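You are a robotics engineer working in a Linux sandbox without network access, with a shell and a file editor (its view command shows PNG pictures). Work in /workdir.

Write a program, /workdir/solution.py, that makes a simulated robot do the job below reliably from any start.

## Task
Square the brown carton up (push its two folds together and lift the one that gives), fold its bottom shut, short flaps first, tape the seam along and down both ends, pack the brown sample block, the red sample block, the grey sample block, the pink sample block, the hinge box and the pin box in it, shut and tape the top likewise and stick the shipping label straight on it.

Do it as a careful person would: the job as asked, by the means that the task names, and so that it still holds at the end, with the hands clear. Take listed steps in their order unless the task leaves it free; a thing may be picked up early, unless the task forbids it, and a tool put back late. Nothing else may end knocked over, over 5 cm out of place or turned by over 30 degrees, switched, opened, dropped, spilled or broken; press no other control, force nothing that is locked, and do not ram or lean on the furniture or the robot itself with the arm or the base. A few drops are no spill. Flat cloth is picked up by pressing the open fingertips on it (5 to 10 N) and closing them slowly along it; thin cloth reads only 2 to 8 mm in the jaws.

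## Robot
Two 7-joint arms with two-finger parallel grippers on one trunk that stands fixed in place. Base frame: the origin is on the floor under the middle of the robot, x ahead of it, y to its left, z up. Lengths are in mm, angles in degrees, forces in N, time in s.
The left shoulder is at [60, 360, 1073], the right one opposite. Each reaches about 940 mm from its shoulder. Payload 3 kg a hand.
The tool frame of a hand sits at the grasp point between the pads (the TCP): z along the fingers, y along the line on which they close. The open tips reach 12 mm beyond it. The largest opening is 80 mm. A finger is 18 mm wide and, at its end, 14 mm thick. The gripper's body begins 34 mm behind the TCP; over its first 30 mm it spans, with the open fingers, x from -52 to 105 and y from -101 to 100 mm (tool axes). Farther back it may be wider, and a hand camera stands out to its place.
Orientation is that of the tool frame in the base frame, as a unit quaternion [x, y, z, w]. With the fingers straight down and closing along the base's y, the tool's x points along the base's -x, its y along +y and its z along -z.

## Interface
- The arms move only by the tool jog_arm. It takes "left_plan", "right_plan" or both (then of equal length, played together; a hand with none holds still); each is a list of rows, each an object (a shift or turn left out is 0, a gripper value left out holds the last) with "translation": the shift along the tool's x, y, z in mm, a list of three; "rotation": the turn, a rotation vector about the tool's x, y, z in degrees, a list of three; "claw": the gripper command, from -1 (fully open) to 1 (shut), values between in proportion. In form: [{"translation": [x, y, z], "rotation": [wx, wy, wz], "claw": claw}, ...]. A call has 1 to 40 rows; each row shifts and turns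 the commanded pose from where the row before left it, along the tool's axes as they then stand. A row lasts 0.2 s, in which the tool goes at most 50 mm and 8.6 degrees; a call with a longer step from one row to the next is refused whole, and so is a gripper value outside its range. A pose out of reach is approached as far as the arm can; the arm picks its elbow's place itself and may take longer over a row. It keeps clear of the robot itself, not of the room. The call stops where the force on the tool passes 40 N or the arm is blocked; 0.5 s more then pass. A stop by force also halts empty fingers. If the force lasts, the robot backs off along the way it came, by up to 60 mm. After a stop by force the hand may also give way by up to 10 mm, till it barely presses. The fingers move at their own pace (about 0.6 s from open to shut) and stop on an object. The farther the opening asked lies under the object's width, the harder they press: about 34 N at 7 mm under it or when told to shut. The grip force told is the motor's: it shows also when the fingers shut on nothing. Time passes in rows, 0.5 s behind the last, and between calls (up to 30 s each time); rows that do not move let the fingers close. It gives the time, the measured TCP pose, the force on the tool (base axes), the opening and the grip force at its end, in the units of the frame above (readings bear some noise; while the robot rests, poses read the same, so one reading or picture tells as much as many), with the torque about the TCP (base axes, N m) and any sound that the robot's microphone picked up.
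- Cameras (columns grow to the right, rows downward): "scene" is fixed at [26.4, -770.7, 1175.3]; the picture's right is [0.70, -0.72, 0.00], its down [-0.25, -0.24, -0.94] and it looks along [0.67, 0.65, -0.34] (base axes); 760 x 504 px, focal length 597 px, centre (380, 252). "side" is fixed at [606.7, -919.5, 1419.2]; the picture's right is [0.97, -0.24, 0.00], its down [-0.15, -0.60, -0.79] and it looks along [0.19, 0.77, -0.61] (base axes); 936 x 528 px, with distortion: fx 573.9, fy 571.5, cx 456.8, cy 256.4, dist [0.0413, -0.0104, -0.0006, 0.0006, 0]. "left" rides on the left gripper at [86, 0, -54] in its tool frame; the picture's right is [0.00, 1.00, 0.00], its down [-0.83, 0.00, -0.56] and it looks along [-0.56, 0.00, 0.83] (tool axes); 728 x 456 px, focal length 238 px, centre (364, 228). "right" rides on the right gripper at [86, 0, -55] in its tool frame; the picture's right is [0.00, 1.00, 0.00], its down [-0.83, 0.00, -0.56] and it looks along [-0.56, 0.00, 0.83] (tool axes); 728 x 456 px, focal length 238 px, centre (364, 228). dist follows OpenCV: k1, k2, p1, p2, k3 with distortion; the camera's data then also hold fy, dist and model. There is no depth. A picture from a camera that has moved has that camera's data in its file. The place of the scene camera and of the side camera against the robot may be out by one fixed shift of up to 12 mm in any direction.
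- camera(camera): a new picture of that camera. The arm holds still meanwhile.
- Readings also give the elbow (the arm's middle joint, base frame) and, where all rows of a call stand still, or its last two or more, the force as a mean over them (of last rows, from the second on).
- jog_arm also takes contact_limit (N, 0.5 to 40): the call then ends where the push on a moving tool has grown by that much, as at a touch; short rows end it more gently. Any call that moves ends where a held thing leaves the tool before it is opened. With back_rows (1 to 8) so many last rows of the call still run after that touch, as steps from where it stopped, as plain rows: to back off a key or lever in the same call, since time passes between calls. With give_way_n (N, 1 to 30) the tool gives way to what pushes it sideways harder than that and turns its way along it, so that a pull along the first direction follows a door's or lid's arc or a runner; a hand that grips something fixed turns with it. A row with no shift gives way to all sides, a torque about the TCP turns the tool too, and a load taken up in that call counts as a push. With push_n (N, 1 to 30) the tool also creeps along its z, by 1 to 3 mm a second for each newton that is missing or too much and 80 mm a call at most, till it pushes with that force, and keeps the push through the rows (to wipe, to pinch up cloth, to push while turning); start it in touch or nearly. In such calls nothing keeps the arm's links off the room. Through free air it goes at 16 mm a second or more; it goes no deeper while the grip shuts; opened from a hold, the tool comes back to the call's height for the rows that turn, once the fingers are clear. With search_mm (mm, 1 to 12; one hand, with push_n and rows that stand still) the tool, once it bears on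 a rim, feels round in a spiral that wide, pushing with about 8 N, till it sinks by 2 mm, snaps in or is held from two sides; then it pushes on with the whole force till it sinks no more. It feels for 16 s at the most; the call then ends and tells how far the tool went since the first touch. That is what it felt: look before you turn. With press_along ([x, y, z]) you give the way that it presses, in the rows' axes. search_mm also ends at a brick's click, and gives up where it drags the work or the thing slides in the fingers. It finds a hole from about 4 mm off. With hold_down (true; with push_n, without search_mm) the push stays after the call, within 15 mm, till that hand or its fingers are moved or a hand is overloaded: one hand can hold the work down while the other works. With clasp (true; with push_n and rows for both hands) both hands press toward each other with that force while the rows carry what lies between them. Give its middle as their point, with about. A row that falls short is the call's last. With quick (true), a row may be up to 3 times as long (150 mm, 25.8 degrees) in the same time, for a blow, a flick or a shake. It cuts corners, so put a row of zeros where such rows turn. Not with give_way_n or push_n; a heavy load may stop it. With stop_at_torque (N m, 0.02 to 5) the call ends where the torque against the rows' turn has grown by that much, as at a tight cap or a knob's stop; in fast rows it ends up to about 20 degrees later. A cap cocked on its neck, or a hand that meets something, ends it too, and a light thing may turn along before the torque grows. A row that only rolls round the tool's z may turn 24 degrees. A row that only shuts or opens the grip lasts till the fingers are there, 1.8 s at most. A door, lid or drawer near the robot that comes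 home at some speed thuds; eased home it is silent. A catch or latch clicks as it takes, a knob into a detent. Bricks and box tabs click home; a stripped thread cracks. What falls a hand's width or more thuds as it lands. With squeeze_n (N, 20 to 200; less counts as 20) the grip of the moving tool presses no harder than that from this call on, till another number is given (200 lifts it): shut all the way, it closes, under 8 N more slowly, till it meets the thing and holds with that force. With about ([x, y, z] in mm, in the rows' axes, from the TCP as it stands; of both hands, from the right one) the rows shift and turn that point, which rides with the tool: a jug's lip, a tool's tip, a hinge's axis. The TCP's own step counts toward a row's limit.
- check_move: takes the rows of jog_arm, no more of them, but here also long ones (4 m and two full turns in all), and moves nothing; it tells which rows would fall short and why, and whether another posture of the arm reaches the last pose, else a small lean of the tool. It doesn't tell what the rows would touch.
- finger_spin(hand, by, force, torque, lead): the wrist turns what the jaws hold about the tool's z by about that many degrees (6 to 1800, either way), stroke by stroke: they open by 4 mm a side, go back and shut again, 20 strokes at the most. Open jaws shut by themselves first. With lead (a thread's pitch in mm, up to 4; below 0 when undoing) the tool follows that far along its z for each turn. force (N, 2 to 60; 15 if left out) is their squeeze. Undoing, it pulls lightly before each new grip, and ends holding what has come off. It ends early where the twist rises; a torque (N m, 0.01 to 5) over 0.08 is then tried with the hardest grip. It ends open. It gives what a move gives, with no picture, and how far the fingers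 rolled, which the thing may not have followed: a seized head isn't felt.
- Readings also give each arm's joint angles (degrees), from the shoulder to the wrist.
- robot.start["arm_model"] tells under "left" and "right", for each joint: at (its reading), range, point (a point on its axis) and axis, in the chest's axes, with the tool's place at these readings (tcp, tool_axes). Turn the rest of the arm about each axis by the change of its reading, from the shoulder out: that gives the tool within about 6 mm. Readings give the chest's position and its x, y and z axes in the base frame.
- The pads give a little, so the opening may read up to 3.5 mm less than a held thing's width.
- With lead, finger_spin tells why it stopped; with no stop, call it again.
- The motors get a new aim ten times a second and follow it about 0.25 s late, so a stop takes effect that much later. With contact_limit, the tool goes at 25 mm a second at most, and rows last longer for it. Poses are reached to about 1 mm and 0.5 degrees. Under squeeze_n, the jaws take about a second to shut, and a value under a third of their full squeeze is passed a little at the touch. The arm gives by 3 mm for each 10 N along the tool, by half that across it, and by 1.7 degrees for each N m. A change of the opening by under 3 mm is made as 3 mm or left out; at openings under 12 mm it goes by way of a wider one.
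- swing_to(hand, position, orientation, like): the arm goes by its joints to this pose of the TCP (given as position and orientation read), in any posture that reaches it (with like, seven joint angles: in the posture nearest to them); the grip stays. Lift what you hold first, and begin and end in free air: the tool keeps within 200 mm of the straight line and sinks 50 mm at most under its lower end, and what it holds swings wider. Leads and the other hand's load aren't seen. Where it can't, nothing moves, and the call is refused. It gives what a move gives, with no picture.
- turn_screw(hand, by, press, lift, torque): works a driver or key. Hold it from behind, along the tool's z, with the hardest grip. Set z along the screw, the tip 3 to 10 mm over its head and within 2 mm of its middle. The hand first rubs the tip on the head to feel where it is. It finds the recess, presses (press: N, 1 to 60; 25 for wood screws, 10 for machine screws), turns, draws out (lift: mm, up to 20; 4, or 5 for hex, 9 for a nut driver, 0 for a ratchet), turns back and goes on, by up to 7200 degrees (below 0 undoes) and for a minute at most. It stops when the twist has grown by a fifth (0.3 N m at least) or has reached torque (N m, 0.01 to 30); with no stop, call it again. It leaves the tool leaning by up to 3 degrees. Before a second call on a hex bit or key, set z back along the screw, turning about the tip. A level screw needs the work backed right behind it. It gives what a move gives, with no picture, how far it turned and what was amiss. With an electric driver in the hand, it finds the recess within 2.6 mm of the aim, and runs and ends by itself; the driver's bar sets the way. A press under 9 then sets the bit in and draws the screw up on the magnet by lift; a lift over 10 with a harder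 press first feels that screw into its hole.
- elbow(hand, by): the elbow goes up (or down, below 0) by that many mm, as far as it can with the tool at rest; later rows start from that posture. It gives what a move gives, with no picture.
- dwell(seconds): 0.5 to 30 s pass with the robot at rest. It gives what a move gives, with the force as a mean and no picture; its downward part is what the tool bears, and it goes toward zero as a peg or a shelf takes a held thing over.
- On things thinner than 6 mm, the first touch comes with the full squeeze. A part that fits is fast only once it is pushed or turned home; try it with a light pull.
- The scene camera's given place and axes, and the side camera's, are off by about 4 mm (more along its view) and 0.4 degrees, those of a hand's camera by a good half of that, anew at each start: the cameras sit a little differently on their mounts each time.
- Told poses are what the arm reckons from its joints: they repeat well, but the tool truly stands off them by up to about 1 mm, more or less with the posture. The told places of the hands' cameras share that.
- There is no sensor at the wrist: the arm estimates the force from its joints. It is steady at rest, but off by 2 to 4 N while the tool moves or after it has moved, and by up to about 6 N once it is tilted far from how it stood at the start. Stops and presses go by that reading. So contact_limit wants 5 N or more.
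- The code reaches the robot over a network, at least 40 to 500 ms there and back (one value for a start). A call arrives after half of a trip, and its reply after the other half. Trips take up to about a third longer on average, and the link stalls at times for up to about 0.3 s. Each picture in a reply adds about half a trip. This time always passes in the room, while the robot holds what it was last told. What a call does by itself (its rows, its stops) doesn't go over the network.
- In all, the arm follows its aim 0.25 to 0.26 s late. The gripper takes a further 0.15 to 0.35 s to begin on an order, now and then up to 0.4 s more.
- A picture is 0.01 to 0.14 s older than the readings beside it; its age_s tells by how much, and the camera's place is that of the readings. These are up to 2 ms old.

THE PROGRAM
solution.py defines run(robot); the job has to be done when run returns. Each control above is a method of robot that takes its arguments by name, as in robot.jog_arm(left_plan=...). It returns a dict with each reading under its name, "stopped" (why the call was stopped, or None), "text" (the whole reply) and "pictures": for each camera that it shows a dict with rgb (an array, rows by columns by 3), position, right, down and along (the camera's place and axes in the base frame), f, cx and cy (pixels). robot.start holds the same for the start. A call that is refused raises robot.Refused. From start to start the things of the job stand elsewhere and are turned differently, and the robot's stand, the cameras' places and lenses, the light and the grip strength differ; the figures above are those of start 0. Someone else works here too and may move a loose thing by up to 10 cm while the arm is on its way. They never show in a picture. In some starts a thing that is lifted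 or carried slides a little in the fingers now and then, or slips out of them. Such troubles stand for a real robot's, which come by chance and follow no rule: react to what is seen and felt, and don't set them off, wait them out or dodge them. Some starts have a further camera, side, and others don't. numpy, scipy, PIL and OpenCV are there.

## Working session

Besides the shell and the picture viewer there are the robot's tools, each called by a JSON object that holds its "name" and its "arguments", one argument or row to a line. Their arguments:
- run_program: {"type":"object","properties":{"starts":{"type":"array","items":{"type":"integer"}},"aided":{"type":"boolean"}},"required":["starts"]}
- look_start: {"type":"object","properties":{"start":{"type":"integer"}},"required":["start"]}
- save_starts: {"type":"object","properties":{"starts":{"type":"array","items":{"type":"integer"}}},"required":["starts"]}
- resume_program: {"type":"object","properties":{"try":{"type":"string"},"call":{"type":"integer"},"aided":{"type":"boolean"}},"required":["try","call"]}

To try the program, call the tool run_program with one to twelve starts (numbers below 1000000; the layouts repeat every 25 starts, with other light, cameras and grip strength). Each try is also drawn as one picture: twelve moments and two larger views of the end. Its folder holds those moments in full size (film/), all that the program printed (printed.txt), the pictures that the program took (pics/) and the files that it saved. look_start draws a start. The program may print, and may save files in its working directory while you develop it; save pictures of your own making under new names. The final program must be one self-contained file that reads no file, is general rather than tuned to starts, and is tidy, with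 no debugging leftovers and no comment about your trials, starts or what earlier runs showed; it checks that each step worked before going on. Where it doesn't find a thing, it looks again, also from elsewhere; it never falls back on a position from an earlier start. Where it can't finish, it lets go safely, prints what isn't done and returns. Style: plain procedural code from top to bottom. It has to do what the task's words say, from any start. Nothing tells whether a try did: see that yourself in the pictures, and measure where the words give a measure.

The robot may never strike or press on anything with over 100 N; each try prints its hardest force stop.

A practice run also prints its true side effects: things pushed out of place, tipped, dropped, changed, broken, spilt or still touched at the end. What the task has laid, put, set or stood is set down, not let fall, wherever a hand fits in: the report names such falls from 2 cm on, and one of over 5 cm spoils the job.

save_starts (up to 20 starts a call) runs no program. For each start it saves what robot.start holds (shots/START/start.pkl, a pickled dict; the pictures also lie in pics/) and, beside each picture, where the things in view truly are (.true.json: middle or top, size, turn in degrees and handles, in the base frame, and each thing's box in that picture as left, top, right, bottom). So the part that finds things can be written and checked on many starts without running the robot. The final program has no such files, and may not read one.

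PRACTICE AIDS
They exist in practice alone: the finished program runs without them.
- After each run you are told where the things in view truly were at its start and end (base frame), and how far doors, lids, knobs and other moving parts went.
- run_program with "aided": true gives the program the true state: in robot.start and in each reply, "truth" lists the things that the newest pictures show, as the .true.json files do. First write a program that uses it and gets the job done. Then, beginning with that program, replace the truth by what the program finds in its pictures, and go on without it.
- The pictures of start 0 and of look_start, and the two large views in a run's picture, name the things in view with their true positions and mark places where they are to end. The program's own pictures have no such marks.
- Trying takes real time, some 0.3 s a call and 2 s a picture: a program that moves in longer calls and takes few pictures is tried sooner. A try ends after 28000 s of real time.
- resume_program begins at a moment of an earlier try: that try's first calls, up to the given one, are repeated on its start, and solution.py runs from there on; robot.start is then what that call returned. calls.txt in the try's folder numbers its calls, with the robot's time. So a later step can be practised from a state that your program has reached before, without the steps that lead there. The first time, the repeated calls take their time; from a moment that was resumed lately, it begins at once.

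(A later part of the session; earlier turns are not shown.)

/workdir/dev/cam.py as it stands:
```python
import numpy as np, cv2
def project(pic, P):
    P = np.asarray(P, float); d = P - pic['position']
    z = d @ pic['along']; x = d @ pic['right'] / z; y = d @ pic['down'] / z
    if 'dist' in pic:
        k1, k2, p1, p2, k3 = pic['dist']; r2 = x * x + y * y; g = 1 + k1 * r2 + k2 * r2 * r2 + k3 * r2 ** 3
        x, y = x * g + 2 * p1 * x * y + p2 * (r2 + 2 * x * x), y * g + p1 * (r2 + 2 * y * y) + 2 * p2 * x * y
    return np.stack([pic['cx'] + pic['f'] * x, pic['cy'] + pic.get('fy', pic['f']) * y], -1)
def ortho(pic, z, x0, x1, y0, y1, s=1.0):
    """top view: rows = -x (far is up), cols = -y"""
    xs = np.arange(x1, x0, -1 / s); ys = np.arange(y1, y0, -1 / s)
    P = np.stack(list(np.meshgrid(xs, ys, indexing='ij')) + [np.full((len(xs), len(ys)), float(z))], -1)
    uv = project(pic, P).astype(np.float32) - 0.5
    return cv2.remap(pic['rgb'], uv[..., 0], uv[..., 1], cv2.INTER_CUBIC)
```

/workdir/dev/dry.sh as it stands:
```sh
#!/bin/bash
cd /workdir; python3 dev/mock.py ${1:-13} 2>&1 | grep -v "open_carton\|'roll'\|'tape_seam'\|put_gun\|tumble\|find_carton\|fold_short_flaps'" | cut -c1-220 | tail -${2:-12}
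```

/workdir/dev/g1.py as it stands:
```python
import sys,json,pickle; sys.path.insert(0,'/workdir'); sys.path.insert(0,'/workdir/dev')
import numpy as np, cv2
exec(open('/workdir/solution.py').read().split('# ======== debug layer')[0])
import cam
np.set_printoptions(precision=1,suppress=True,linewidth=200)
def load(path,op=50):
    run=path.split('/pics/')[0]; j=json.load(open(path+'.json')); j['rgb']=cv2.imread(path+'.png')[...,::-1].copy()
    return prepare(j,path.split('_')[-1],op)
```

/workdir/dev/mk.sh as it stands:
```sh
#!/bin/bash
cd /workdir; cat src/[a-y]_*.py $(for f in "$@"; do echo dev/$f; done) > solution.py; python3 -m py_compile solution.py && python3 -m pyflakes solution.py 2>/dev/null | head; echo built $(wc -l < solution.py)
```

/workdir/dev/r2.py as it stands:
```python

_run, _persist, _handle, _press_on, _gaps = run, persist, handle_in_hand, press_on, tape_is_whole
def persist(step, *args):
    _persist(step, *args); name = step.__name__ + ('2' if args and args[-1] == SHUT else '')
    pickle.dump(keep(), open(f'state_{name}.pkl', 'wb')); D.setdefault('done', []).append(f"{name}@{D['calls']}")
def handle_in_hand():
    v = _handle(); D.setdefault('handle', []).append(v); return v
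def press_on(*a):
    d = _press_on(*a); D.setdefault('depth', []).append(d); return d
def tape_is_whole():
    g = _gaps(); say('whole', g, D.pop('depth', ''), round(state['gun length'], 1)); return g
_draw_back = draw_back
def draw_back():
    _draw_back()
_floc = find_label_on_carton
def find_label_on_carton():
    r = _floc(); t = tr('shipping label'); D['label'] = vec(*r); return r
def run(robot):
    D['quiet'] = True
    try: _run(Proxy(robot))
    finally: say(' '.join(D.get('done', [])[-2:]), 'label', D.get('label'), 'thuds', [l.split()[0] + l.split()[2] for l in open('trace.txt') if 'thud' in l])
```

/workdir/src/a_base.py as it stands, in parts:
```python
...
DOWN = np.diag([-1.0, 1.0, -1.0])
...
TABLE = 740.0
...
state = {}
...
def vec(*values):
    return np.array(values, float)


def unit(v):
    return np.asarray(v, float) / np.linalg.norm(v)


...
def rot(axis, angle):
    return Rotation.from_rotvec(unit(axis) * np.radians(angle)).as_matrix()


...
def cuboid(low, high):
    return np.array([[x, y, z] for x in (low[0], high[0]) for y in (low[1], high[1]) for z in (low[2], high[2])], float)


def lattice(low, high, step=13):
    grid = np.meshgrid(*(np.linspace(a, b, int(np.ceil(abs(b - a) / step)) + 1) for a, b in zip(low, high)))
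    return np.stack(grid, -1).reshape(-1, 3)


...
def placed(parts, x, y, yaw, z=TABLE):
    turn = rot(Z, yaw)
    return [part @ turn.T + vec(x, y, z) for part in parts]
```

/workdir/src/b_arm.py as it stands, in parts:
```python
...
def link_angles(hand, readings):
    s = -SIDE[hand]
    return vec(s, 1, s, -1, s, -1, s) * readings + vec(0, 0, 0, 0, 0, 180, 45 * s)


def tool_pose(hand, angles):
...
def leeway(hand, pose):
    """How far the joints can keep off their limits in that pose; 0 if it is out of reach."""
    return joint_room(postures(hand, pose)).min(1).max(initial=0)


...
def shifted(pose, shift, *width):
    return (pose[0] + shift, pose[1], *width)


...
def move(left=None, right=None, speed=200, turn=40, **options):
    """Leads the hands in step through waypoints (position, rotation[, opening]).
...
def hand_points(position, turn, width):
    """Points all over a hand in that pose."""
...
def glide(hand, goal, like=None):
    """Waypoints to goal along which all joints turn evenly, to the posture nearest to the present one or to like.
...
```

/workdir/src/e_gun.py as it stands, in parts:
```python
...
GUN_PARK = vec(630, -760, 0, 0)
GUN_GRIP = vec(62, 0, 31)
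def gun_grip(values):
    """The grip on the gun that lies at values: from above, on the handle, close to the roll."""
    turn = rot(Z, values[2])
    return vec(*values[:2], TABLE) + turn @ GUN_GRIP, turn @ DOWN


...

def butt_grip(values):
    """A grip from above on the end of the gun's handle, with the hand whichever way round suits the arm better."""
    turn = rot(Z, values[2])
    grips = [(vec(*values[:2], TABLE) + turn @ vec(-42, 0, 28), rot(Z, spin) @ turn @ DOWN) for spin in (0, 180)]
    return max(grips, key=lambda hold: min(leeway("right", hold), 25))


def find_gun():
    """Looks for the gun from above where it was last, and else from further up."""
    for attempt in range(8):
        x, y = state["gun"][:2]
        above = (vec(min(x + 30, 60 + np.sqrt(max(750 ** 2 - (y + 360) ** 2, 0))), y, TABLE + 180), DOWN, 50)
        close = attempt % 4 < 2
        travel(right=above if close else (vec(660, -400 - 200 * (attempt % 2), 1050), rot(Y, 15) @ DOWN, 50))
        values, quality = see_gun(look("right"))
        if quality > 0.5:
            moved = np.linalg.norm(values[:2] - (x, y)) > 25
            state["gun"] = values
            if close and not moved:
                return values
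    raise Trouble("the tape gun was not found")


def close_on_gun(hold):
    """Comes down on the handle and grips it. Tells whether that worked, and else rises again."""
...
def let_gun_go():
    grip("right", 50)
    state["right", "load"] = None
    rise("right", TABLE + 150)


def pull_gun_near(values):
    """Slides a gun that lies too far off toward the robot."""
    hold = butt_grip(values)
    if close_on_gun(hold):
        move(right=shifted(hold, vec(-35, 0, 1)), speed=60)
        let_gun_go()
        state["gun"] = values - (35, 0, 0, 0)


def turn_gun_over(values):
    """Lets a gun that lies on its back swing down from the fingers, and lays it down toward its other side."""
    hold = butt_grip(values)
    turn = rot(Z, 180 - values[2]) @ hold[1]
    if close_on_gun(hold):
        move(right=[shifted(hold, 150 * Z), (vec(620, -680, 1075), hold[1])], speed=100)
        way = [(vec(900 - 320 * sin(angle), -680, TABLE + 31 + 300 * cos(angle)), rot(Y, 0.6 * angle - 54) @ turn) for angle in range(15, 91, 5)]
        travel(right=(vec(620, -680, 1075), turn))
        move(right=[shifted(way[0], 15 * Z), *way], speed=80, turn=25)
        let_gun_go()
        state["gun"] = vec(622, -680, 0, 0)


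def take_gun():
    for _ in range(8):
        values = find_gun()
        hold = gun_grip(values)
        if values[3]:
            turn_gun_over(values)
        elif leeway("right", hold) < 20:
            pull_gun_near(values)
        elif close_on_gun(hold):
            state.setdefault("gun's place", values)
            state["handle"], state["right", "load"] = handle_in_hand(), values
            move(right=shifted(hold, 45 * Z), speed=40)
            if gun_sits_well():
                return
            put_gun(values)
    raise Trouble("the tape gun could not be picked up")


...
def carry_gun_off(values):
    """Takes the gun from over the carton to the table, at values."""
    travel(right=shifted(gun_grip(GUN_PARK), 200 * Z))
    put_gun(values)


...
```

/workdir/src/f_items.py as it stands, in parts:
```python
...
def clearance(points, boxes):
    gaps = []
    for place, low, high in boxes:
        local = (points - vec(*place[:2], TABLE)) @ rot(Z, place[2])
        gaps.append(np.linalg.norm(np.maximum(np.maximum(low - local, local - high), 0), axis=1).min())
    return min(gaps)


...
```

```bash
cd /workdir && python3 - <<'E'
s=open('src/e_gun.py').read()
a=s.index('def butt_grip('); b=s.index('def find_gun(')
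s=s[:a]+'''def butt_grips(values, pitches=(0,)):
    """Grips on the end of the gun's handle, with the hand either way round."""
    turn = rot(Z, values[2])
    position = vec(*values[:2], TABLE) + turn @ vec(-42, 0, 28)
    return [(position, turn @ rot(Z, spin) @ rot(Y, pitch) @ DOWN) for pitch in pitches for spin in (0, 180)]


def ease(*holds):
    return min(25, *(leeway("right", hold) for hold in holds))


'''+s[b:]
a=s.index('def pull_gun_near('); b=s.index('    turn = rot(Z, 180 - values[2]) @ hold[1]')
s=s[:a]+'''def slide_gun(values):
    """Slides and turns a gun that the arm can't take as it lies toward where it can."""
    goal = values + vec(*35 * unit(vec(640, -640) - values[:2]), np.clip(np.clip(values[2], -45, 45) - values[2], -40, 40), 0)
    start, end = max(zip(*(butt_grips(place, (0, -14, 20, 40)) for place in (values, goal))), key=lambda holds: ease(*holds))
    if close_on_gun(start):
        move(right=shifted(end, Z), speed=60, turn=20)
        let_gun_go()
        state["gun"] = goal


def turn_gun_over(values, hold):
    """Lets a gun that lies on its back swing down from the fingers, and lays it down toward its other side."""
'''+s[b:]
s=s.replace('''        hold = gun_grip(values)
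        if values[3]:
            turn_gun_over(values)
        elif leeway("right", hold) < 20:
            pull_gun_near(values)
''','''        hold = max(butt_grips(values), key=ease) if values[3] else gun_grip(values)
        if ease(hold) < 20:
            slide_gun(values)
        elif values[3]:
            turn_gun_over(values, hold)
''')
s=s.replace("def take_gun():\n    for _ in range(8):","def take_gun():\n    for _ in range(12):")
s=s.replace("shifted(gun_grip(GUN_PARK), 200 * Z)","shifted(gun_grip(GUN_PARK), 120 * Z)")
open('src/e_gun.py','w').write(s)
E
bash dev/mk.sh && cat > /tmp/a.py <<'E'
exec(open('/workdir/dev/g1.py').read())
gun=np.vstack([lattice((-60,-12,15),(75,12,45)),lattice((75,-28,0),(182,80,55)),lattice((182,-42,0),(252,10,55))])-GUN_GRIP
for st in (0,1,4,6,8):
  state.update(pickle.load(open(f'/workdir/runs/077_start{st}/state_fold_long_flaps.pkl','rb')))
  L=open(f'/workdir/runs/077_start{st}/trace.txt').read().split('\n'); k=[i for i,l in enumerate(L) if 'carry_gun_off' in l][0]; l=L[k-1]
  q=json.loads(l.split(' q')[1].split(']')[0]+']')
  state['now']={'right_joint angles':q}; p=tool_pose('right',link_angles('right',q)); state['right','aim']=p
  state['carton'][4:]=90
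  for h in (200,120):
    W=glide('right',shifted(gun_grip(GUN_PARK),h*Z)); box=[(state['carton'],(-90,-125,0),(90,125,192))]
    print(st,h,[round(clearance(np.vstack([gun@(w[1]@DOWN).T+w[0],hand_points(*w[:2],22)]),box)) for w in W], round(min((gun@(w[1]@DOWN).T+w[0])[:,2].min() for w in W)), round(max((gun@(w[1]@DOWN).T+w[0])[:,0].max() for w in W)))
# offline test of slide planning
rng=np.random.default_rng(0); bad=[]; ns=[]
for i in range(400):
    v=vec(rng.uniform(580,850),rng.uniform(-880,-520),rng.uniform(-180,180),rng.integers(2)); v0=v.copy()
    pts=placed([cuboid((-60,-30,0),(250,60,0))],*v[:3])[0]
    if pts[:,0].max()>930 or pts[:,0].min()<500 or pts[:,1].min()<-950: continue
    for n in range(10):
        hold=max(butt_grips(v),key=ease) if v[3] else gun_grip(v)
        if ease(hold)>=20: ns.append(n); break
        goal=v+vec(*35*unit(vec(640,-640)-v[:2]),np.clip(np.clip(v[2],-45,45)-v[2],-40,40),0)
        w=max(zip(*(butt_grips(p,(0,-14,20,40)) for p in (v,goal))),key=lambda h:ease(*h))
        if min(ease(*w),ease(shifted(w[0],80*Z)))<8: bad.append(v0); break
        v=goal
    else: bad.append(v0)
print(np.bincount(ns),len(bad),bad[:12])
E
python3 /tmp/a.py
```

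```text
built 1735
0 200 [57, 50, 77, 108, 128, 143, 139, 146, 141, 145, 166, 184, 199, 225, 248] 940 913
0 120 [52, 40, 69, 95, 116, 119, 117, 113, 107, 115, 150, 169, 183, 209, 237] 860 908
1 200 [61, 59, 90, 122, 139, 148, 152, 154, 143, 145, 165, 191, 205, 229, 252] 940 917
1 120 [56, 49, 82, 109, 120, 130, 130, 118, 107, 115, 149, 175, 187, 213, 241] 860 913
4 200 [56, 47, 76, 108, 129, 137, 139, 144, 136, 141, 163, 184, 201, 227, 251] 940 918
4 120 [50, 37, 68, 95, 109, 119, 116, 108, 102, 111, 148, 169, 184, 211, 240] 860 913
6 200 [59, 53, 82, 115, 131, 140, 144, 147, 138, 142, 166, 188, 205, 232, 256] 940 924
6 120 [54, 41, 68, 96, 112, 116, 121, 120, 105, 103, 123, 163, 175, 191, 218, 245] 860 919
8 200 [59, 53, 82, 115, 133, 141, 144, 148, 139, 143, 165, 188, 203, 229, 253] 940 920
8 120 [54, 42, 68, 96, 114, 118, 121, 121, 106, 104, 122, 161, 174, 189, 215, 242] 860 915
[157  12   9] 25 [array([ 834.4, -748.6, -142. ,    0. ]), array([ 838.4, -826.4,  170.1,    1. ]), array([ 774.2, -874.2,   92.9,    0. ]), array([ 830.9, -856.2,  122.9,    1. ]), array([ 816.9, -848.7,   75. ,    0. ]), array([ 737.5, -865.5,   76.1,    1. ]), array([ 835.2, -821.5,  126.7,    0. ]), array([ 846.2, -725.9,  123.5,    1. ]), array([ 832.3, -721.7,   98.5,    0. ]), array([ 821.8, -714.5,   91.8,    0. ]), array([ 820. , -852.8, -176.6,    1. ]), array([ 806. , -874.8,   78.6,    1. ])]
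```

```bash
cd /workdir && bash dev/mk.sh dbg.py r2.py && bash dev/dry.sh 13; bash dev/dry.sh 3 6; bash dev/dry.sh 8 6; bash dev/dry.sh 1 6; BACK=1 bash dev/dry.sh 13 6
```

```text
built 1824
   WARN ('draw_back', 1404) right limit [-59.  92. 117. -89. 125. 213.  10.] at [ 732. -315. 1192.]
   WARN ('carry_gun_off', 830) right limit [-57.  85. 106. -78. 145. 211.  -8.] at [ 763. -329. 1169.]
   WARN ('carry_gun_off', 830) right jump [-40.  98. 110. -45. 111. 211. -70.] -> [-48.  69.  66. -78.  79. 177.   6.] at [ 887. -454.  954.]
[152 309s] whole False [0, 0, 0, 0, 0] 175.0
   WARN ('approach_item', 980) left limit [  32.   23.  -56. -112.   23.  120. -162.] at [621. 167. 990.]
   WARN ('approach_item', 981) left limit [   9.   18.  -30. -115.   12.  130. -162.] at [625. 165. 956.]
   WARN ('bring_item', 1015) left limit [  -5.   29.  -14. -117.   12.  144. -162.] at [625. 165. 838.]
   WARN ('bring_item', 1016) left limit [ -10.   38.   -9. -114.   12.  152. -162.] at [625. 165. 763.]
   WARN ('bring_item', 1017) left limit [ -10.   38.   -9. -114.   12.  152. -162.] at [625. 165. 763.]
   WARN ('bring_item', 1019) left limit [  -9.   37.   -9. -115.   12.  151. -162.] at [625. 165. 770.]
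[397 763s] whole False [0, 0, 0, 0, 0] 175.0
The carton is packed, taped and labelled.
   WARN ('drag_item', 1044) left limit [ 20.  63. -50. -92.  36. 164. 162.] at [766.  36. 877.]
   WARN ('drag_item', 1045) left limit [ 19.  65. -49. -91.  37. 165. 162.] at [766.  36. 857.]
   WARN ('drag_item', 1046) left limit [ 17.  72. -47. -87.  42. 168. 162.] at [766.  36. 795.]
   WARN ('drag_item', 1047) left limit [ 17.  74. -47. -85.  43. 168. 162.] at [766.  36. 779.]
[431 817s] whole False [0, 0, 0, 0, 0] 175.0
The carton is packed, taped and labelled.
   WARN ('draw_back', 1404) right limit [-59.  92. 117. -89. 125. 213.  10.] at [ 732. -315. 1192.]
   WARN ('carry_gun_off', 830) right limit [-57.  85. 106. -78. 145. 211.  -8.] at [ 763. -329. 1169.]
   WARN ('carry_gun_off', 830) right jump [-40.  98. 110. -45. 111. 211. -70.] -> [-48.  69.  66. -78.  79. 177.   6.] at [ 887. -454.  954.]
[213 398s] whole False [0, 0, 0, 0, 0] 175.0
[466 856s] whole False [0, 0, 0, 0, 0] 175.0
The carton is packed, taped and labelled.
   WARN ('draw_back', 1404) right limit [-59.  92. 117. -89. 125. 213.  10.] at [ 732. -315. 1192.]
   WARN ('carry_gun_off', 830) right limit [-57.  85. 106. -78. 145. 211.  -8.] at [ 763. -329. 1169.]
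   WARN ('carry_gun_off', 830) right jump [-40.  98. 110. -45. 111. 211. -70.] -> [-48.  69.  66. -78.  79. 177.   6.] at [ 887. -454.  954.]
[217 409s] whole False [0, 0, 0, 0, 0] 175.0
[444 833s] whole False [0, 0, 0, 0, 0] 175.0
The carton is packed, taped and labelled.
   WARN ('bring_item', 1015) left limit [  -5.   29.  -14. -117.   12.  144. -162.] at [625. 165. 838.]
   WARN ('bring_item', 1016) left limit [ -10.   38.   -9. -114.   12.  152. -162.] at [625. 165. 763.]
   WARN ('bring_item', 1017) left limit [ -10.   38.   -9. -114.   12.  152. -162.] at [625. 165. 763.]
   WARN ('bring_item', 1019) left limit [  -9.   37.   -9. -115.   12.  151. -162.] at [625. 165. 770.]
[409 795s] whole False [0, 0, 0, 0, 0] 175.0
The carton is packed, taped and labelled.
```

{"name": "run_program", "arguments": {
  "starts": [2,3,7,8,9,10,11,12,14,15],
  "aided": true
}}

```text
start 2: the program ran to its end; ended at 1083 s after 575 calls; force stops 0; side effects: none; picture: runs/078_start2/film.png
truly, at the start (base frame, mm): brown carton middle [735.0, -205.0, 742.0], turned -90.0 degrees; sample block middle [592.0, 147.0, 751.0], turned 164.0 degrees; brown carton inside top [690.0, -205.0, 828.0], turned -90.0 degrees; sample block middle [670.0, -5.0, 751.0], turned -103.0 degrees; sample block middle [708.0, 196.0, 751.0], turned 53.0 degrees; sample block middle [654.0, 75.0, 751.0], turned 2.0 degrees; hinge box middle [773.0, 30.0, 756.0], turned -86.0 degrees; pin box middle [847.0, 160.0, 756.0], turned 83.0 degrees; shipping label middle [865.0, 25.0, 815.0], turned -90.0 degrees; brown carton back bottom flap middle [641.0, -375.0, 752.0], turned to 0.0 degrees (shut 90.0, open 0.0); brown carton right bottom flap middle [645.0, -410.0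, 745.0], turned to -0.0 degrees (shut 90.0, open 0.0); brown carton back wall middle [735.0, -375.0, 752.0], turned to 178.0 degrees (shut 90.0, open 0.0); brown carton front bottom flap middle [641.0, -205.0, 742.0], turned to 0.0 degrees (shut 90.0, open 0.0); brown carton left bottom flap middle [645.0, -170.0, 749.0], turned to 0.0 degrees (shut 90.0, open 0.0); brown carton right wall middle [735.0, -410.0, 745.0], turned to 2.0 degrees (shut 90.0, open 0.0); brown carton left wall middle [735.0, -170.0, 749.0], turned to 2.0 degrees (shut 90.0, open 0.0)
truly, at the end (base frame, mm): brown carton middle [695.0, -267.0, 792.0], turned -54.0 degrees; sample block middle [660.0, -291.0, 754.0], turned 35.0 degrees; brown carton inside top [624.0, -317.0, 748.0], turned -54.0 degrees; sample block middle [591.0, -343.0, 755.0], turned -144.0 degrees; sample block middle [663.0, -290.0, 776.0], turned 36.0 degrees; sample block middle [590.0, -344.0, 776.0], turned 36.0 degrees; hinge box middle [661.0, -292.0, 803.0], turned 35.0 degrees; pin box middle [590.0, -344.0, 803.0], turned 36.0 degrees; shipping label middle [865.0, 25.0, 815.0], turned -90.0 degrees; brown carton front top flap middle [660.0, -292.0, 843.0], turned to 90.3 degrees (shut 90.0, open 0.0); brown carton left top flap middle [581.0, -255.0, 839.0], turned to 90.8 degrees (shut 90.0, open 0.0); brown carton right top flap middle [671.0, -385.0, 839.0], turned to 90.8 degrees (shut 90.0, open 0.0); label feeder middle [891.0, 25.0, 777.0], turned -90.0 degrees; brown carton back top flap middle [593.0, -348.0, 843.0], turned to 90.2 degrees (shut 90.0, open 0.0); leaflet middle [1084.0, -340.0, 873.0], turned -90.0 degrees; brown carton front bottom flap middle [660.0, -292.0, 742.0], turned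 to 90.0 degrees (shut 90.0, open 0.0)
truly, parts that move: brown carton back bottom flap turns from 90 (shut) to 0 (open) degrees: 0 at the start, -2.6 to 90.3 on the way, 90 at the end; brown carton right bottom flap turns from 90 (shut) to 0 (open) degrees: -0 at the start, -0 to 172 on the way, 89.7 at the end; brown carton back wall turns from 90 (shut) to 0 (open) degrees: 178 at the start, 85.4 to 178 on the way, 92.3 at the end; brown carton front bottom flap turns from 90 (shut) to 0 (open) degrees: 0 at the start, 0 to 90.3 on the way, 90 at the end; brown carton left bottom flap turns from 90 (shut) to 0 (open) degrees: 0 at the start, 0 to 172 on the way, 89.7 at the end; brown carton right wall turns from 90 (shut) to 0 (open) degrees: 2 at the start, 2 to 94.6 on the way, 87.7 at the end; brown carton left wall turns from 90 (shut) to 0 (open) degrees: 2 at the start, 2 to 94.6 on the way, 87.7 at the end; brown carton back top flap turns from 90 (shut) to 0 (open) degrees: 0 at the start, 0 to 90.3 on the way, 90.2 at the end
[190 374s] whole True [0, 0, 0, 10, 0] 169.1
[524 994s] whole True [0, 0, 0, 10, 0] 170.2
take_label: the left arm can't reach [ 900. -116.  971.]
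take_label: the label was not found on its feeder
take_label: the label was not found on its feeder
take_label: the label was not found on its feeder
Stopped, because it went wrong four times. Not done: take the label, lay it on the carton, press it down, put the tape gun back.
[575 1083s] tape_seam2@524 carry_to_labelling_place@534 label None thuds ['326bring_item']

start 3: the program ran to its end; ended at 1354 s after 660 calls; force stops 0; side effects: none; picture: runs/078_start3/film.png
truly, at the start (base frame, mm): brown carton middle [646.0, -241.0, 742.0], turned -88.0 degrees; sample block middle [588.0, -49.0, 751.0], turned 135.0 degrees; brown carton inside top [601.0, -242.0, 828.0], turned -88.0 degrees; sample block middle [599.0, 64.0, 751.0], turned -178.0 degrees; sample block middle [676.0, -16.0, 751.0], turned -92.0 degrees; sample block middle [706.0, 227.0, 751.0], turned -18.0 degrees; hinge box middle [763.0, 37.0, 756.0], turned -74.0 degrees; pin box middle [858.0, 188.0, 756.0], turned -88.0 degrees; shipping label middle [855.0, 0.0, 815.0], turned -100.0 degrees; brown carton left wall middle [645.0, -206.0, 749.0], turned to 2.0 degrees (shut 90.0, open 0.0); brown carton left bottom flap middle [555.0, -208.0, 749.0], turned to 0.0 degrees (shut 90.0, open 0.0); brown carton front bottom flap middle [552.0, -243.0, 742.0], turned to 0.0 degrees (shut 90.0, open 0.0); brown carton back wall middle [651.0, -410.0, 752.0], turned to 178.0 degrees (shut 90.0, open 0.0); brown carton back bottom flap middle [557.0, -413.0, 752.0], turned to 0.0 degrees (shut 90.0, open 0.0); brown carton left top flap middle [735.0, -203.0, 749.0], turned to 0.0 degrees (shut 90.0, open 0.0); brown carton front top flap middle [739.0, -238.0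, 742.0], turned to 0.0 degrees (shut 90.0, open 0.0)
truly, at the end (base frame, mm): brown carton middle [776.0, -173.0, 792.0], turned -49.0 degrees; sample block middle [740.0, -207.0, 754.0], turned 42.0 degrees; brown carton inside top [711.0, -230.0, 748.0], turned -49.0 degrees; sample block middle [676.0, -262.0, 754.0], turned -137.0 degrees; sample block middle [742.0, -206.0, 776.0], turned 42.0 degrees; sample block middle [675.0, -263.0, 776.0], turned -137.0 degrees; hinge box middle [741.0, -207.0, 803.0], turned 41.0 degrees; pin box middle [676.0, -262.0, 803.0], turned -137.0 degrees; shipping label middle [855.0, 0.0, 815.0], turned -100.0 degrees; red tape gun middle [725.0, -744.0, 769.0], turned 0.0 degrees; brown carton left top flap middle [660.0, -171.0, 838.0], turned to 91.1 degrees (shut 90.0, open 0.0); brown carton left wall middle [631.0, -138.0, 792.0], turned to 89.5 degrees (shut 90.0, open 0.0); brown carton front top flap middle [750.0, -196.0, 869.0], turned to 53.5 degrees (shut 90.0, open 0.0); label feeder middle [881.0, -5.0, 777.0], turned -100.0 degrees; brown carton back top flap middle [672.0, -265.0, 869.0], turned to 53.5 degrees (shut 90.0, open 0.0); brown carton left bottom flap middle [660.0, -171.0, 745.0], turned to 89.7 degrees (shut 90.0, open 0.0)
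truly, parts that move: brown carton left wall turns from 90 (shut) to 0 (open) degrees: 2 at the start, 2 to 95.6 on the way, 89.5 at the end; brown carton left bottom flap turns from 90 (shut) to 0 (open) degrees: 0 at the start, -0.1 to 172 on the way, 89.7 at the end; brown carton front bottom flap turns from 90 (shut) to 0 (open) degrees: 0 at the start, 0 to 90.3 on the way, 90 at the end; brown carton back wall turns from 90 (shut) to 0 (open) degrees: 178 at the start, 84.4 to 178 on the way, 90.5 at the end; brown carton back bottom flap turns from 90 (shut) to 0 (open) degrees: 0 at the start, -2.7 to 90.3 on the way, 90.2 at the end; brown carton left top flap turns from 90 (shut) to 0 (open) degrees: 0 at the start, -0.4 to 172 on the way, 91.1 at the end; brown carton front top flap turns from 90 (shut) to 0 (open) degrees: 0 at the start, 0 to 90.4 on the way, 53.5 at the end; brown carton right wall turns from 90 (shut) to 0 (open) degrees: 2 at the start, 2 to 95.6 on the way, 89.5 at the end
tape_seam: the gun has shifted in the fingers
tape_seam: the gun has shifted in the fingers
[295 610s] whole True [0, 0, 0, 2, 0] 171.0
tape_seam: the gun has shifted in the fingers
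tape_seam: the gun has shifted in the fingers
tape_seam: the gun has shifted in the fingers
tape_seam: the gun has shifted in the fingers
Stopped, because it went wrong four times. Not done: tape the top, carry it to the labelling place, take the label, lay it on the carton, press it down, put the tape gun back.
[660 1354s] fold_short_flaps2@474 fold_long_flaps2@481 label None thuds []

start 7: the program ran to its end; ended at 1030 s after 522 calls; force stops 0; side effects: none; picture: runs/078_start7/film.png
truly, at the start (base frame, mm): brown carton middle [770.0, -285.0, 742.0], turned -89.0 degrees; sample block middle [680.0, 137.0, 751.0], turned 162.0 degrees; brown carton inside top [725.0, -285.0, 828.0], turned -89.0 degrees; sample block middle [601.0, 50.0, 751.0], turned -92.0 degrees; sample block middle [647.0, -75.0, 751.0], turned -15.0 degrees; sample block middle [681.0, 50.0, 751.0], turned -88.0 degrees; hinge box middle [761.0, -55.0, 756.0], turned -88.0 degrees; pin box middle [773.0, 62.0, 756.0], turned 3.0 degrees; shipping label middle [865.0, -25.0, 815.0], turned -90.0 degrees; brown carton left bottom flap middle [679.0, -251.0, 749.0], turned to 0.0 degrees (shut 90.0, open 0.0); brown carton front bottom flap middle [676.0, -286.0, 742.0], turned to 0.0 degrees (shut 90.0, open 0.0); brown carton back bottom flap middle [679.0, -456.0, 752.0], turned to 0.0 degrees (shut 90.0, open 0.0); brown carton left wall middle [769.0, -249.0, 749.0], turned to 2.0 degrees (shut 90.0, open 0.0); brown carton right bottom flap middle [684.0, -491.0, 745.0], turned to -0.0 degrees (shut 90.0, open 0.0); brown carton back wall middle [773.0, -454.0, 752.0], turned to 178.0 degrees (shut 90.0, open 0.0); brown carton left top flap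 middle [859.0, -248.0, 749.0], turned to 0.0 degrees (shut 90.0, open 0.0)
truly, at the end (base frame, mm): brown carton middle [693.0, -264.0, 792.0], turned -54.0 degrees; sample block middle [657.0, -292.0, 754.0], turned -144.0 degrees; brown carton inside top [623.0, -315.0, 748.0], turned -54.0 degrees; sample block middle [588.0, -343.0, 755.0], turned -144.0 degrees; sample block middle [658.0, -291.0, 776.0], turned -144.0 degrees; sample block middle [588.0, -344.0, 776.0], turned 36.0 degrees; hinge box middle [658.0, -292.0, 803.0], turned -144.0 degrees; pin box middle [589.0, -343.0, 803.0], turned -143.0 degrees; shipping label middle [591.0, -343.0, 845.0], turned -144.0 degrees; red tape gun middle [733.0, -676.0, 769.0], turned 10.0 degrees; brown carton left top flap middle [579.0, -253.0, 838.0], turned to 91.4 degrees (shut 90.0, open 0.0); brown carton front top flap middle [658.0, -289.0, 843.0], turned to 90.2 degrees (shut 90.0, open 0.0); brown carton left wall middle [552.0, -220.0, 792.0], turned to 87.7 degrees (shut 90.0, open 0.0); brown carton right wall middle [697.0, -416.0, 792.0], turned to 87.7 degrees (shut 90.0, open 0.0); brown carton right top flap middle [670.0, -382.0, 838.0], turned to 91.1 degrees (shut 90.0, open 0.0); brown carton back top flap middle [592.0, -346.0, 843.0], turned to 90.2 degrees (shut 90.0, open 0.0)
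truly, parts that move: brown carton left bottom flap turns from 90 (shut) to 0 (open) degrees: 0 at the start, 0 to 172 on the way, 89.7 at the end; brown carton front bottom flap turns from 90 (shut) to 0 (open) degrees: 0 at the start, 0 to 90.3 on the way, 90 at the end; brown carton back bottom flap turns from 90 (shut) to 0 (open) degrees: 0 at the start, -3 to 90.3 on the way, 90 at the end; brown carton left wall turns from 90 (shut) to 0 (open) degrees: 2 at the start, 2 to 95 on the way, 87.7 at the end; brown carton right bottom flap turns from 90 (shut) to 0 (open) degrees: -0 at the start, -0.1 to 172 on the way, 89.7 at the end; brown carton back wall turns from 90 (shut) to 0 (open) degrees: 178 at the start, 85 to 178 on the way, 92.3 at the end; brown carton left top flap turns from 90 (shut) to 0 (open) degrees: 0 at the start, -0.3 to 172 on the way, 91.4 at the end; brown carton right wall turns from 90 (shut) to 0 (open) degrees: 2 at the start, 2 to 95 on the way, 87.7 at the end
[210 411s] whole True [0, 0, 0, 4, 0] 172.9
[474 925s] whole True [0, 0, 0, 4, 0] 172.2
The carton is packed, taped and labelled.
[522 1029s] press_label@520 put_gun_back@522 label [-42.8   0.8  -0.6] thuds []

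start 8: the program ran to its end; ended at 1045 s after 537 calls; force stops 0; side effects: none; picture: runs/078_start8/film.png
truly, at the start (base frame, mm): brown carton middle [727.0, -297.0, 742.0], turned -92.0 degrees; sample block middle [598.0, -53.0, 751.0], turned -88.0 degrees; brown carton inside top [682.0, -295.0, 828.0], turned -92.0 degrees; sample block middle [674.0, 201.0, 751.0], turned -114.0 degrees; sample block middle [701.0, -95.0, 751.0], turned -61.0 degrees; sample block middle [842.0, 110.0, 751.0], turned 63.0 degrees; hinge box middle [798.0, -74.0, 756.0], turned 89.0 degrees; pin box middle [680.0, 74.0, 756.0], turned -77.0 degrees; shipping label middle [895.0, -65.0, 815.0], turned -109.0 degrees; brown carton front bottom flap middle [633.0, -293.0, 742.0], turned to 0.0 degrees (shut 90.0, open 0.0); brown carton left bottom flap middle [638.0, -258.0, 749.0], turned to 0.0 degrees (shut 90.0, open 0.0); brown carton back bottom flap middle [626.0, -463.0, 752.0], turned to 0.0 degrees (shut 90.0, open 0.0); brown carton right bottom flap middle [629.0, -498.0, 745.0], turned to -0.0 degrees (shut 90.0, open 0.0); brown carton left wall middle [728.0, -262.0, 749.0], turned to 2.0 degrees (shut 90.0, open 0.0); brown carton back wall middle [720.0, -466.0, 752.0], turned to 178.0 degrees (shut 90.0, open 0.0); brown carton left top flap middle [818.0, -265.0, 749.0], turned to 0.0 degrees (shut 90.0, open 0.0)
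truly, at the end (base frame, mm): brown carton middle [694.0, -266.0, 792.0], turned -54.0 degrees; sample block middle [658.0, -294.0, 754.0], turned -144.0 degrees; brown carton inside top [624.0, -317.0, 748.0], turned -54.0 degrees; sample block middle [589.0, -344.0, 754.0], turned 37.0 degrees; sample block middle [660.0, -292.0, 776.0], turned -144.0 degrees; sample block middle [590.0, -345.0, 776.0], turned -144.0 degrees; hinge box middle [659.0, -294.0, 803.0], turned -144.0 degrees; pin box middle [589.0, -345.0, 803.0], turned -144.0 degrees; shipping label middle [595.0, -345.0, 845.0], turned -143.0 degrees; red tape gun middle [764.0, -675.0, 769.0], turned 15.0 degrees; brown carton left top flap middle [581.0, -256.0, 838.0], turned to 91.3 degrees (shut 90.0, open 0.0); brown carton front top flap middle [659.0, -291.0, 843.0], turned to 90.2 degrees (shut 90.0, open 0.0); brown carton left wall middle [554.0, -222.0, 792.0], turned to 87.7 degrees (shut 90.0, open 0.0); brown carton right wall middle [699.0, -418.0, 792.0], turned to 87.8 degrees (shut 90.0, open 0.0); brown carton back top flap middle [593.0, -348.0, 843.0], turned to 90.2 degrees (shut 90.0, open 0.0); brown carton left bottom flap middle [581.0, -256.0, 745.0], turned to 89.7 degrees (shut 90.0, open 0.0)
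truly, parts that move: brown carton front bottom flap turns from 90 (shut) to 0 (open) degrees: 0 at the start, 0 to 90.3 on the way, 90 at the end; brown carton left bottom flap turns from 90 (shut) to 0 (open) degrees: 0 at the start, 0 to 172 on the way, 89.7 at the end; brown carton back bottom flap turns from 90 (shut) to 0 (open) degrees: 0 at the start, -2.7 to 90.3 on the way, 90 at the end; brown carton right bottom flap turns from 90 (shut) to 0 (open) degrees: -0 at the start, -0.1 to 172 on the way, 89.7 at the end; brown carton left wall turns from 90 (shut) to 0 (open) degrees: 2 at the start, 2 to 94.4 on the way, 87.7 at the end; brown carton back wall turns from 90 (shut) to 0 (open) degrees: 178 at the start, 85.6 to 178 on the way, 92.3 at the end; brown carton left top flap turns from 90 (shut) to 0 (open) degrees: 0 at the start, -0.5 to 172 on the way, 91.3 at the end; brown carton back top flap turns from 90 (shut) to 0 (open) degrees: 0 at the start, 0 to 90.3 on the way, 90.2 at the end
[223 439s] whole True [0, 0, 0, 2, 0] 172.2
[489 944s] whole True [0, 2, 0, 4, 0] 171.0
The carton is packed, taped and labelled.
[537 1045s] press_label@535 put_gun_back@537 label [-38.7  -0.9  -1.1] thuds []

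start 9: the program ran to its end; ended at 553 s after 251 calls; force stops 1, the hardest at 41 N; side effects: none; picture: runs/078_start9/film.png
truly, at the start (base frame, mm): brown carton middle [669.0, -239.0, 742.0], turned -89.0 degrees; sample block middle [603.0, -41.0, 751.0], turned -126.0 degrees; brown carton inside top [625.0, -240.0, 828.0], turned -89.0 degrees; sample block middle [604.0, 65.0, 751.0], turned 149.0 degrees; sample block middle [741.0, 5.0, 751.0], turned 126.0 degrees; sample block middle [712.0, 172.0, 751.0], turned 90.0 degrees; hinge box middle [788.0, 137.0, 756.0], turned -86.0 degrees; pin box middle [796.0, 236.0, 756.0], turned -71.0 degrees; shipping label middle [879.0, -8.0, 815.0], turned -107.0 degrees; brown carton left bottom flap middle [578.0, -206.0, 749.0], turned to 0.0 degrees (shut 90.0, open 0.0); brown carton front bottom flap middle [575.0, -241.0, 742.0], turned to 0.0 degrees (shut 90.0, open 0.0); brown carton back bottom flap middle [579.0, -411.0, 752.0], turned to 0.0 degrees (shut 90.0, open 0.0); brown carton left wall middle [668.0, -204.0, 749.0], turned to 2.0 degrees (shut 90.0, open 0.0); brown carton right bottom flap middle [584.0, -446.0, 745.0], turned to -0.0 degrees (shut 90.0, open 0.0); brown carton back wall middle [673.0, -409.0, 752.0], turned to 178.0 degrees (shut 90.0, open 0.0); brown carton right wall middle [674.0, -444.0, 745.0], turned to 2.0 degrees (shut 90.0, open 0.0)
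truly, at the end (base frame, mm): brown carton middle [642.0, -280.0, 876.0], turned -47.0 degrees; sample block middle [612.0, 165.0, 751.0], turned 1.0 degrees; brown carton inside top [705.0, -220.0, 921.0], turned -47.0 degrees; sample block middle [604.0, 65.0, 751.0], turned 149.0 degrees; sample block middle [715.0, 44.0, 751.0], turned 91.0 degrees; sample block middle [712.0, 172.0, 751.0], turned 90.0 degrees; hinge box middle [788.0, 137.0, 756.0], turned -86.0 degrees; pin box middle [796.0, 236.0, 756.0], turned -71.0 degrees; shipping label middle [879.0, -8.0, 815.0], turned -107.0 degrees; red tape gun middle [726.0, -741.0, 769.0], turned 0.0 degrees; brown carton left bottom flap middle [652.0, -167.0, 922.0], turned to 91.8 degrees (shut 90.0, open 0.0); brown carton left wall middle [623.0, -134.0, 876.0], turned to 87.7 degrees (shut 90.0, open 0.0); brown carton back bottom flap middle [747.0, -189.0, 953.0], turned to 53.4 degrees (shut 90.0, open 0.0); brown carton back wall middle [772.0, -165.0, 876.0], turned to 92.3 degrees (shut 90.0, open 0.0); brown carton front bottom flap middle [667.0, -256.0, 953.0], turned to 53.5 degrees (shut 90.0, open 0.0); brown carton left top flap middle [623.0, -134.0, 787.0], turned to -0.2 degrees (shut 90.0, open 0.0)
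truly, parts that move: brown carton left bottom flap turns from 90 (shut) to 0 (open) degrees: 0 at the start, 0 to 172 on the way, 91.8 at the end; brown carton front bottom flap turns from 90 (shut) to 0 (open) degrees: 0 at the start, 0 to 90.4 on the way, 53.5 at the end; brown carton back bottom flap turns from 90 (shut) to 0 (open) degrees: 0 at the start, -2.7 to 90.4 on the way, 53.4 at the end; brown carton left wall turns from 90 (shut) to 0 (open) degrees: 2 at the start, 2 to 94.4 on the way, 87.7 at the end; brown carton right bottom flap turns from 90 (shut) to 0 (open) degrees: -0 at the start, -0.2 to 172 on the way, 92.1 at the end; brown carton back wall turns from 90 (shut) to 0 (open) degrees: 178 at the start, 85.6 to 178 on the way, 92.3 at the end; brown carton right wall turns from 90 (shut) to 0 (open) degrees: 2 at the start, 2 to 94.4 on the way, 87.7 at the end; brown carton back top flap turns from 90 (shut) to 0 (open) degrees: 0 at the start, 0 to 0.2 on the way, 0.2 at the end
tape_seam: the gun has shifted in the fingers
tape_seam: stopped in row 2 (right hand): the force on the tool passed its limit at 41 N (the readings are from after the stop); the commanded pose is now the measured one
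tape_seam: the gun has shifted in the fingers
tape_seam: the gun has shifted in the fingers
Stopped, because it went wrong four times. Not done: tape the bottom, lay the tape gun aside again, turn the carton over, pack it, carry it to the taping place, fold the top's short flaps, fold the top's long flaps, tape the top, carry it to the labelling place, take the label, lay it on the carton, press it down, put the tape gun back.
[251 553s] fold_short_flaps@115 fold_long_flaps@122 label None thuds []

start 10: the program ran to its end; ended at 1134 s after 527 calls; force stops 0; side effects: none; picture: runs/078_start10/film.png
truly, at the start (base frame, mm): brown carton middle [711.0, -150.0, 742.0], turned -84.0 degrees; sample block middle [588.0, 148.0, 751.0], turned 8.0 degrees; brown carton inside top [667.0, -155.0, 828.0], turned -84.0 degrees; sample block middle [708.0, 277.0, 751.0], turned 64.0 degrees; sample block middle [619.0, 32.0, 751.0], turned -85.0 degrees; sample block middle [611.0, 264.0, 751.0], turned -4.0 degrees; hinge box middle [751.0, 130.0, 756.0], turned -81.0 degrees; pin box middle [870.0, 239.0, 756.0], turned 147.0 degrees; shipping label middle [844.0, 101.0, 815.0], turned -100.0 degrees; brown carton left bottom flap middle [618.0, -125.0, 749.0], turned to 0.0 degrees (shut 90.0, open 0.0); brown carton front bottom flap middle [618.0, -160.0, 742.0], turned to 0.0 degrees (shut 90.0, open 0.0); brown carton left wall middle [708.0, -115.0, 749.0], turned to 2.0 degrees (shut 90.0, open 0.0); brown carton back bottom flap middle [636.0, -329.0, 752.0], turned to 0.0 degrees (shut 90.0, open 0.0); brown carton back wall middle [729.0, -319.0, 752.0], turned to 178.0 degrees (shut 90.0, open 0.0); brown carton left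 top flap middle [797.0, -106.0, 749.0], turned to 0.0 degrees (shut 90.0, open 0.0); brown carton front top flap middle [805.0, -140.0, 742.0], turned to 0.0 degrees (shut 90.0, open 0.0)
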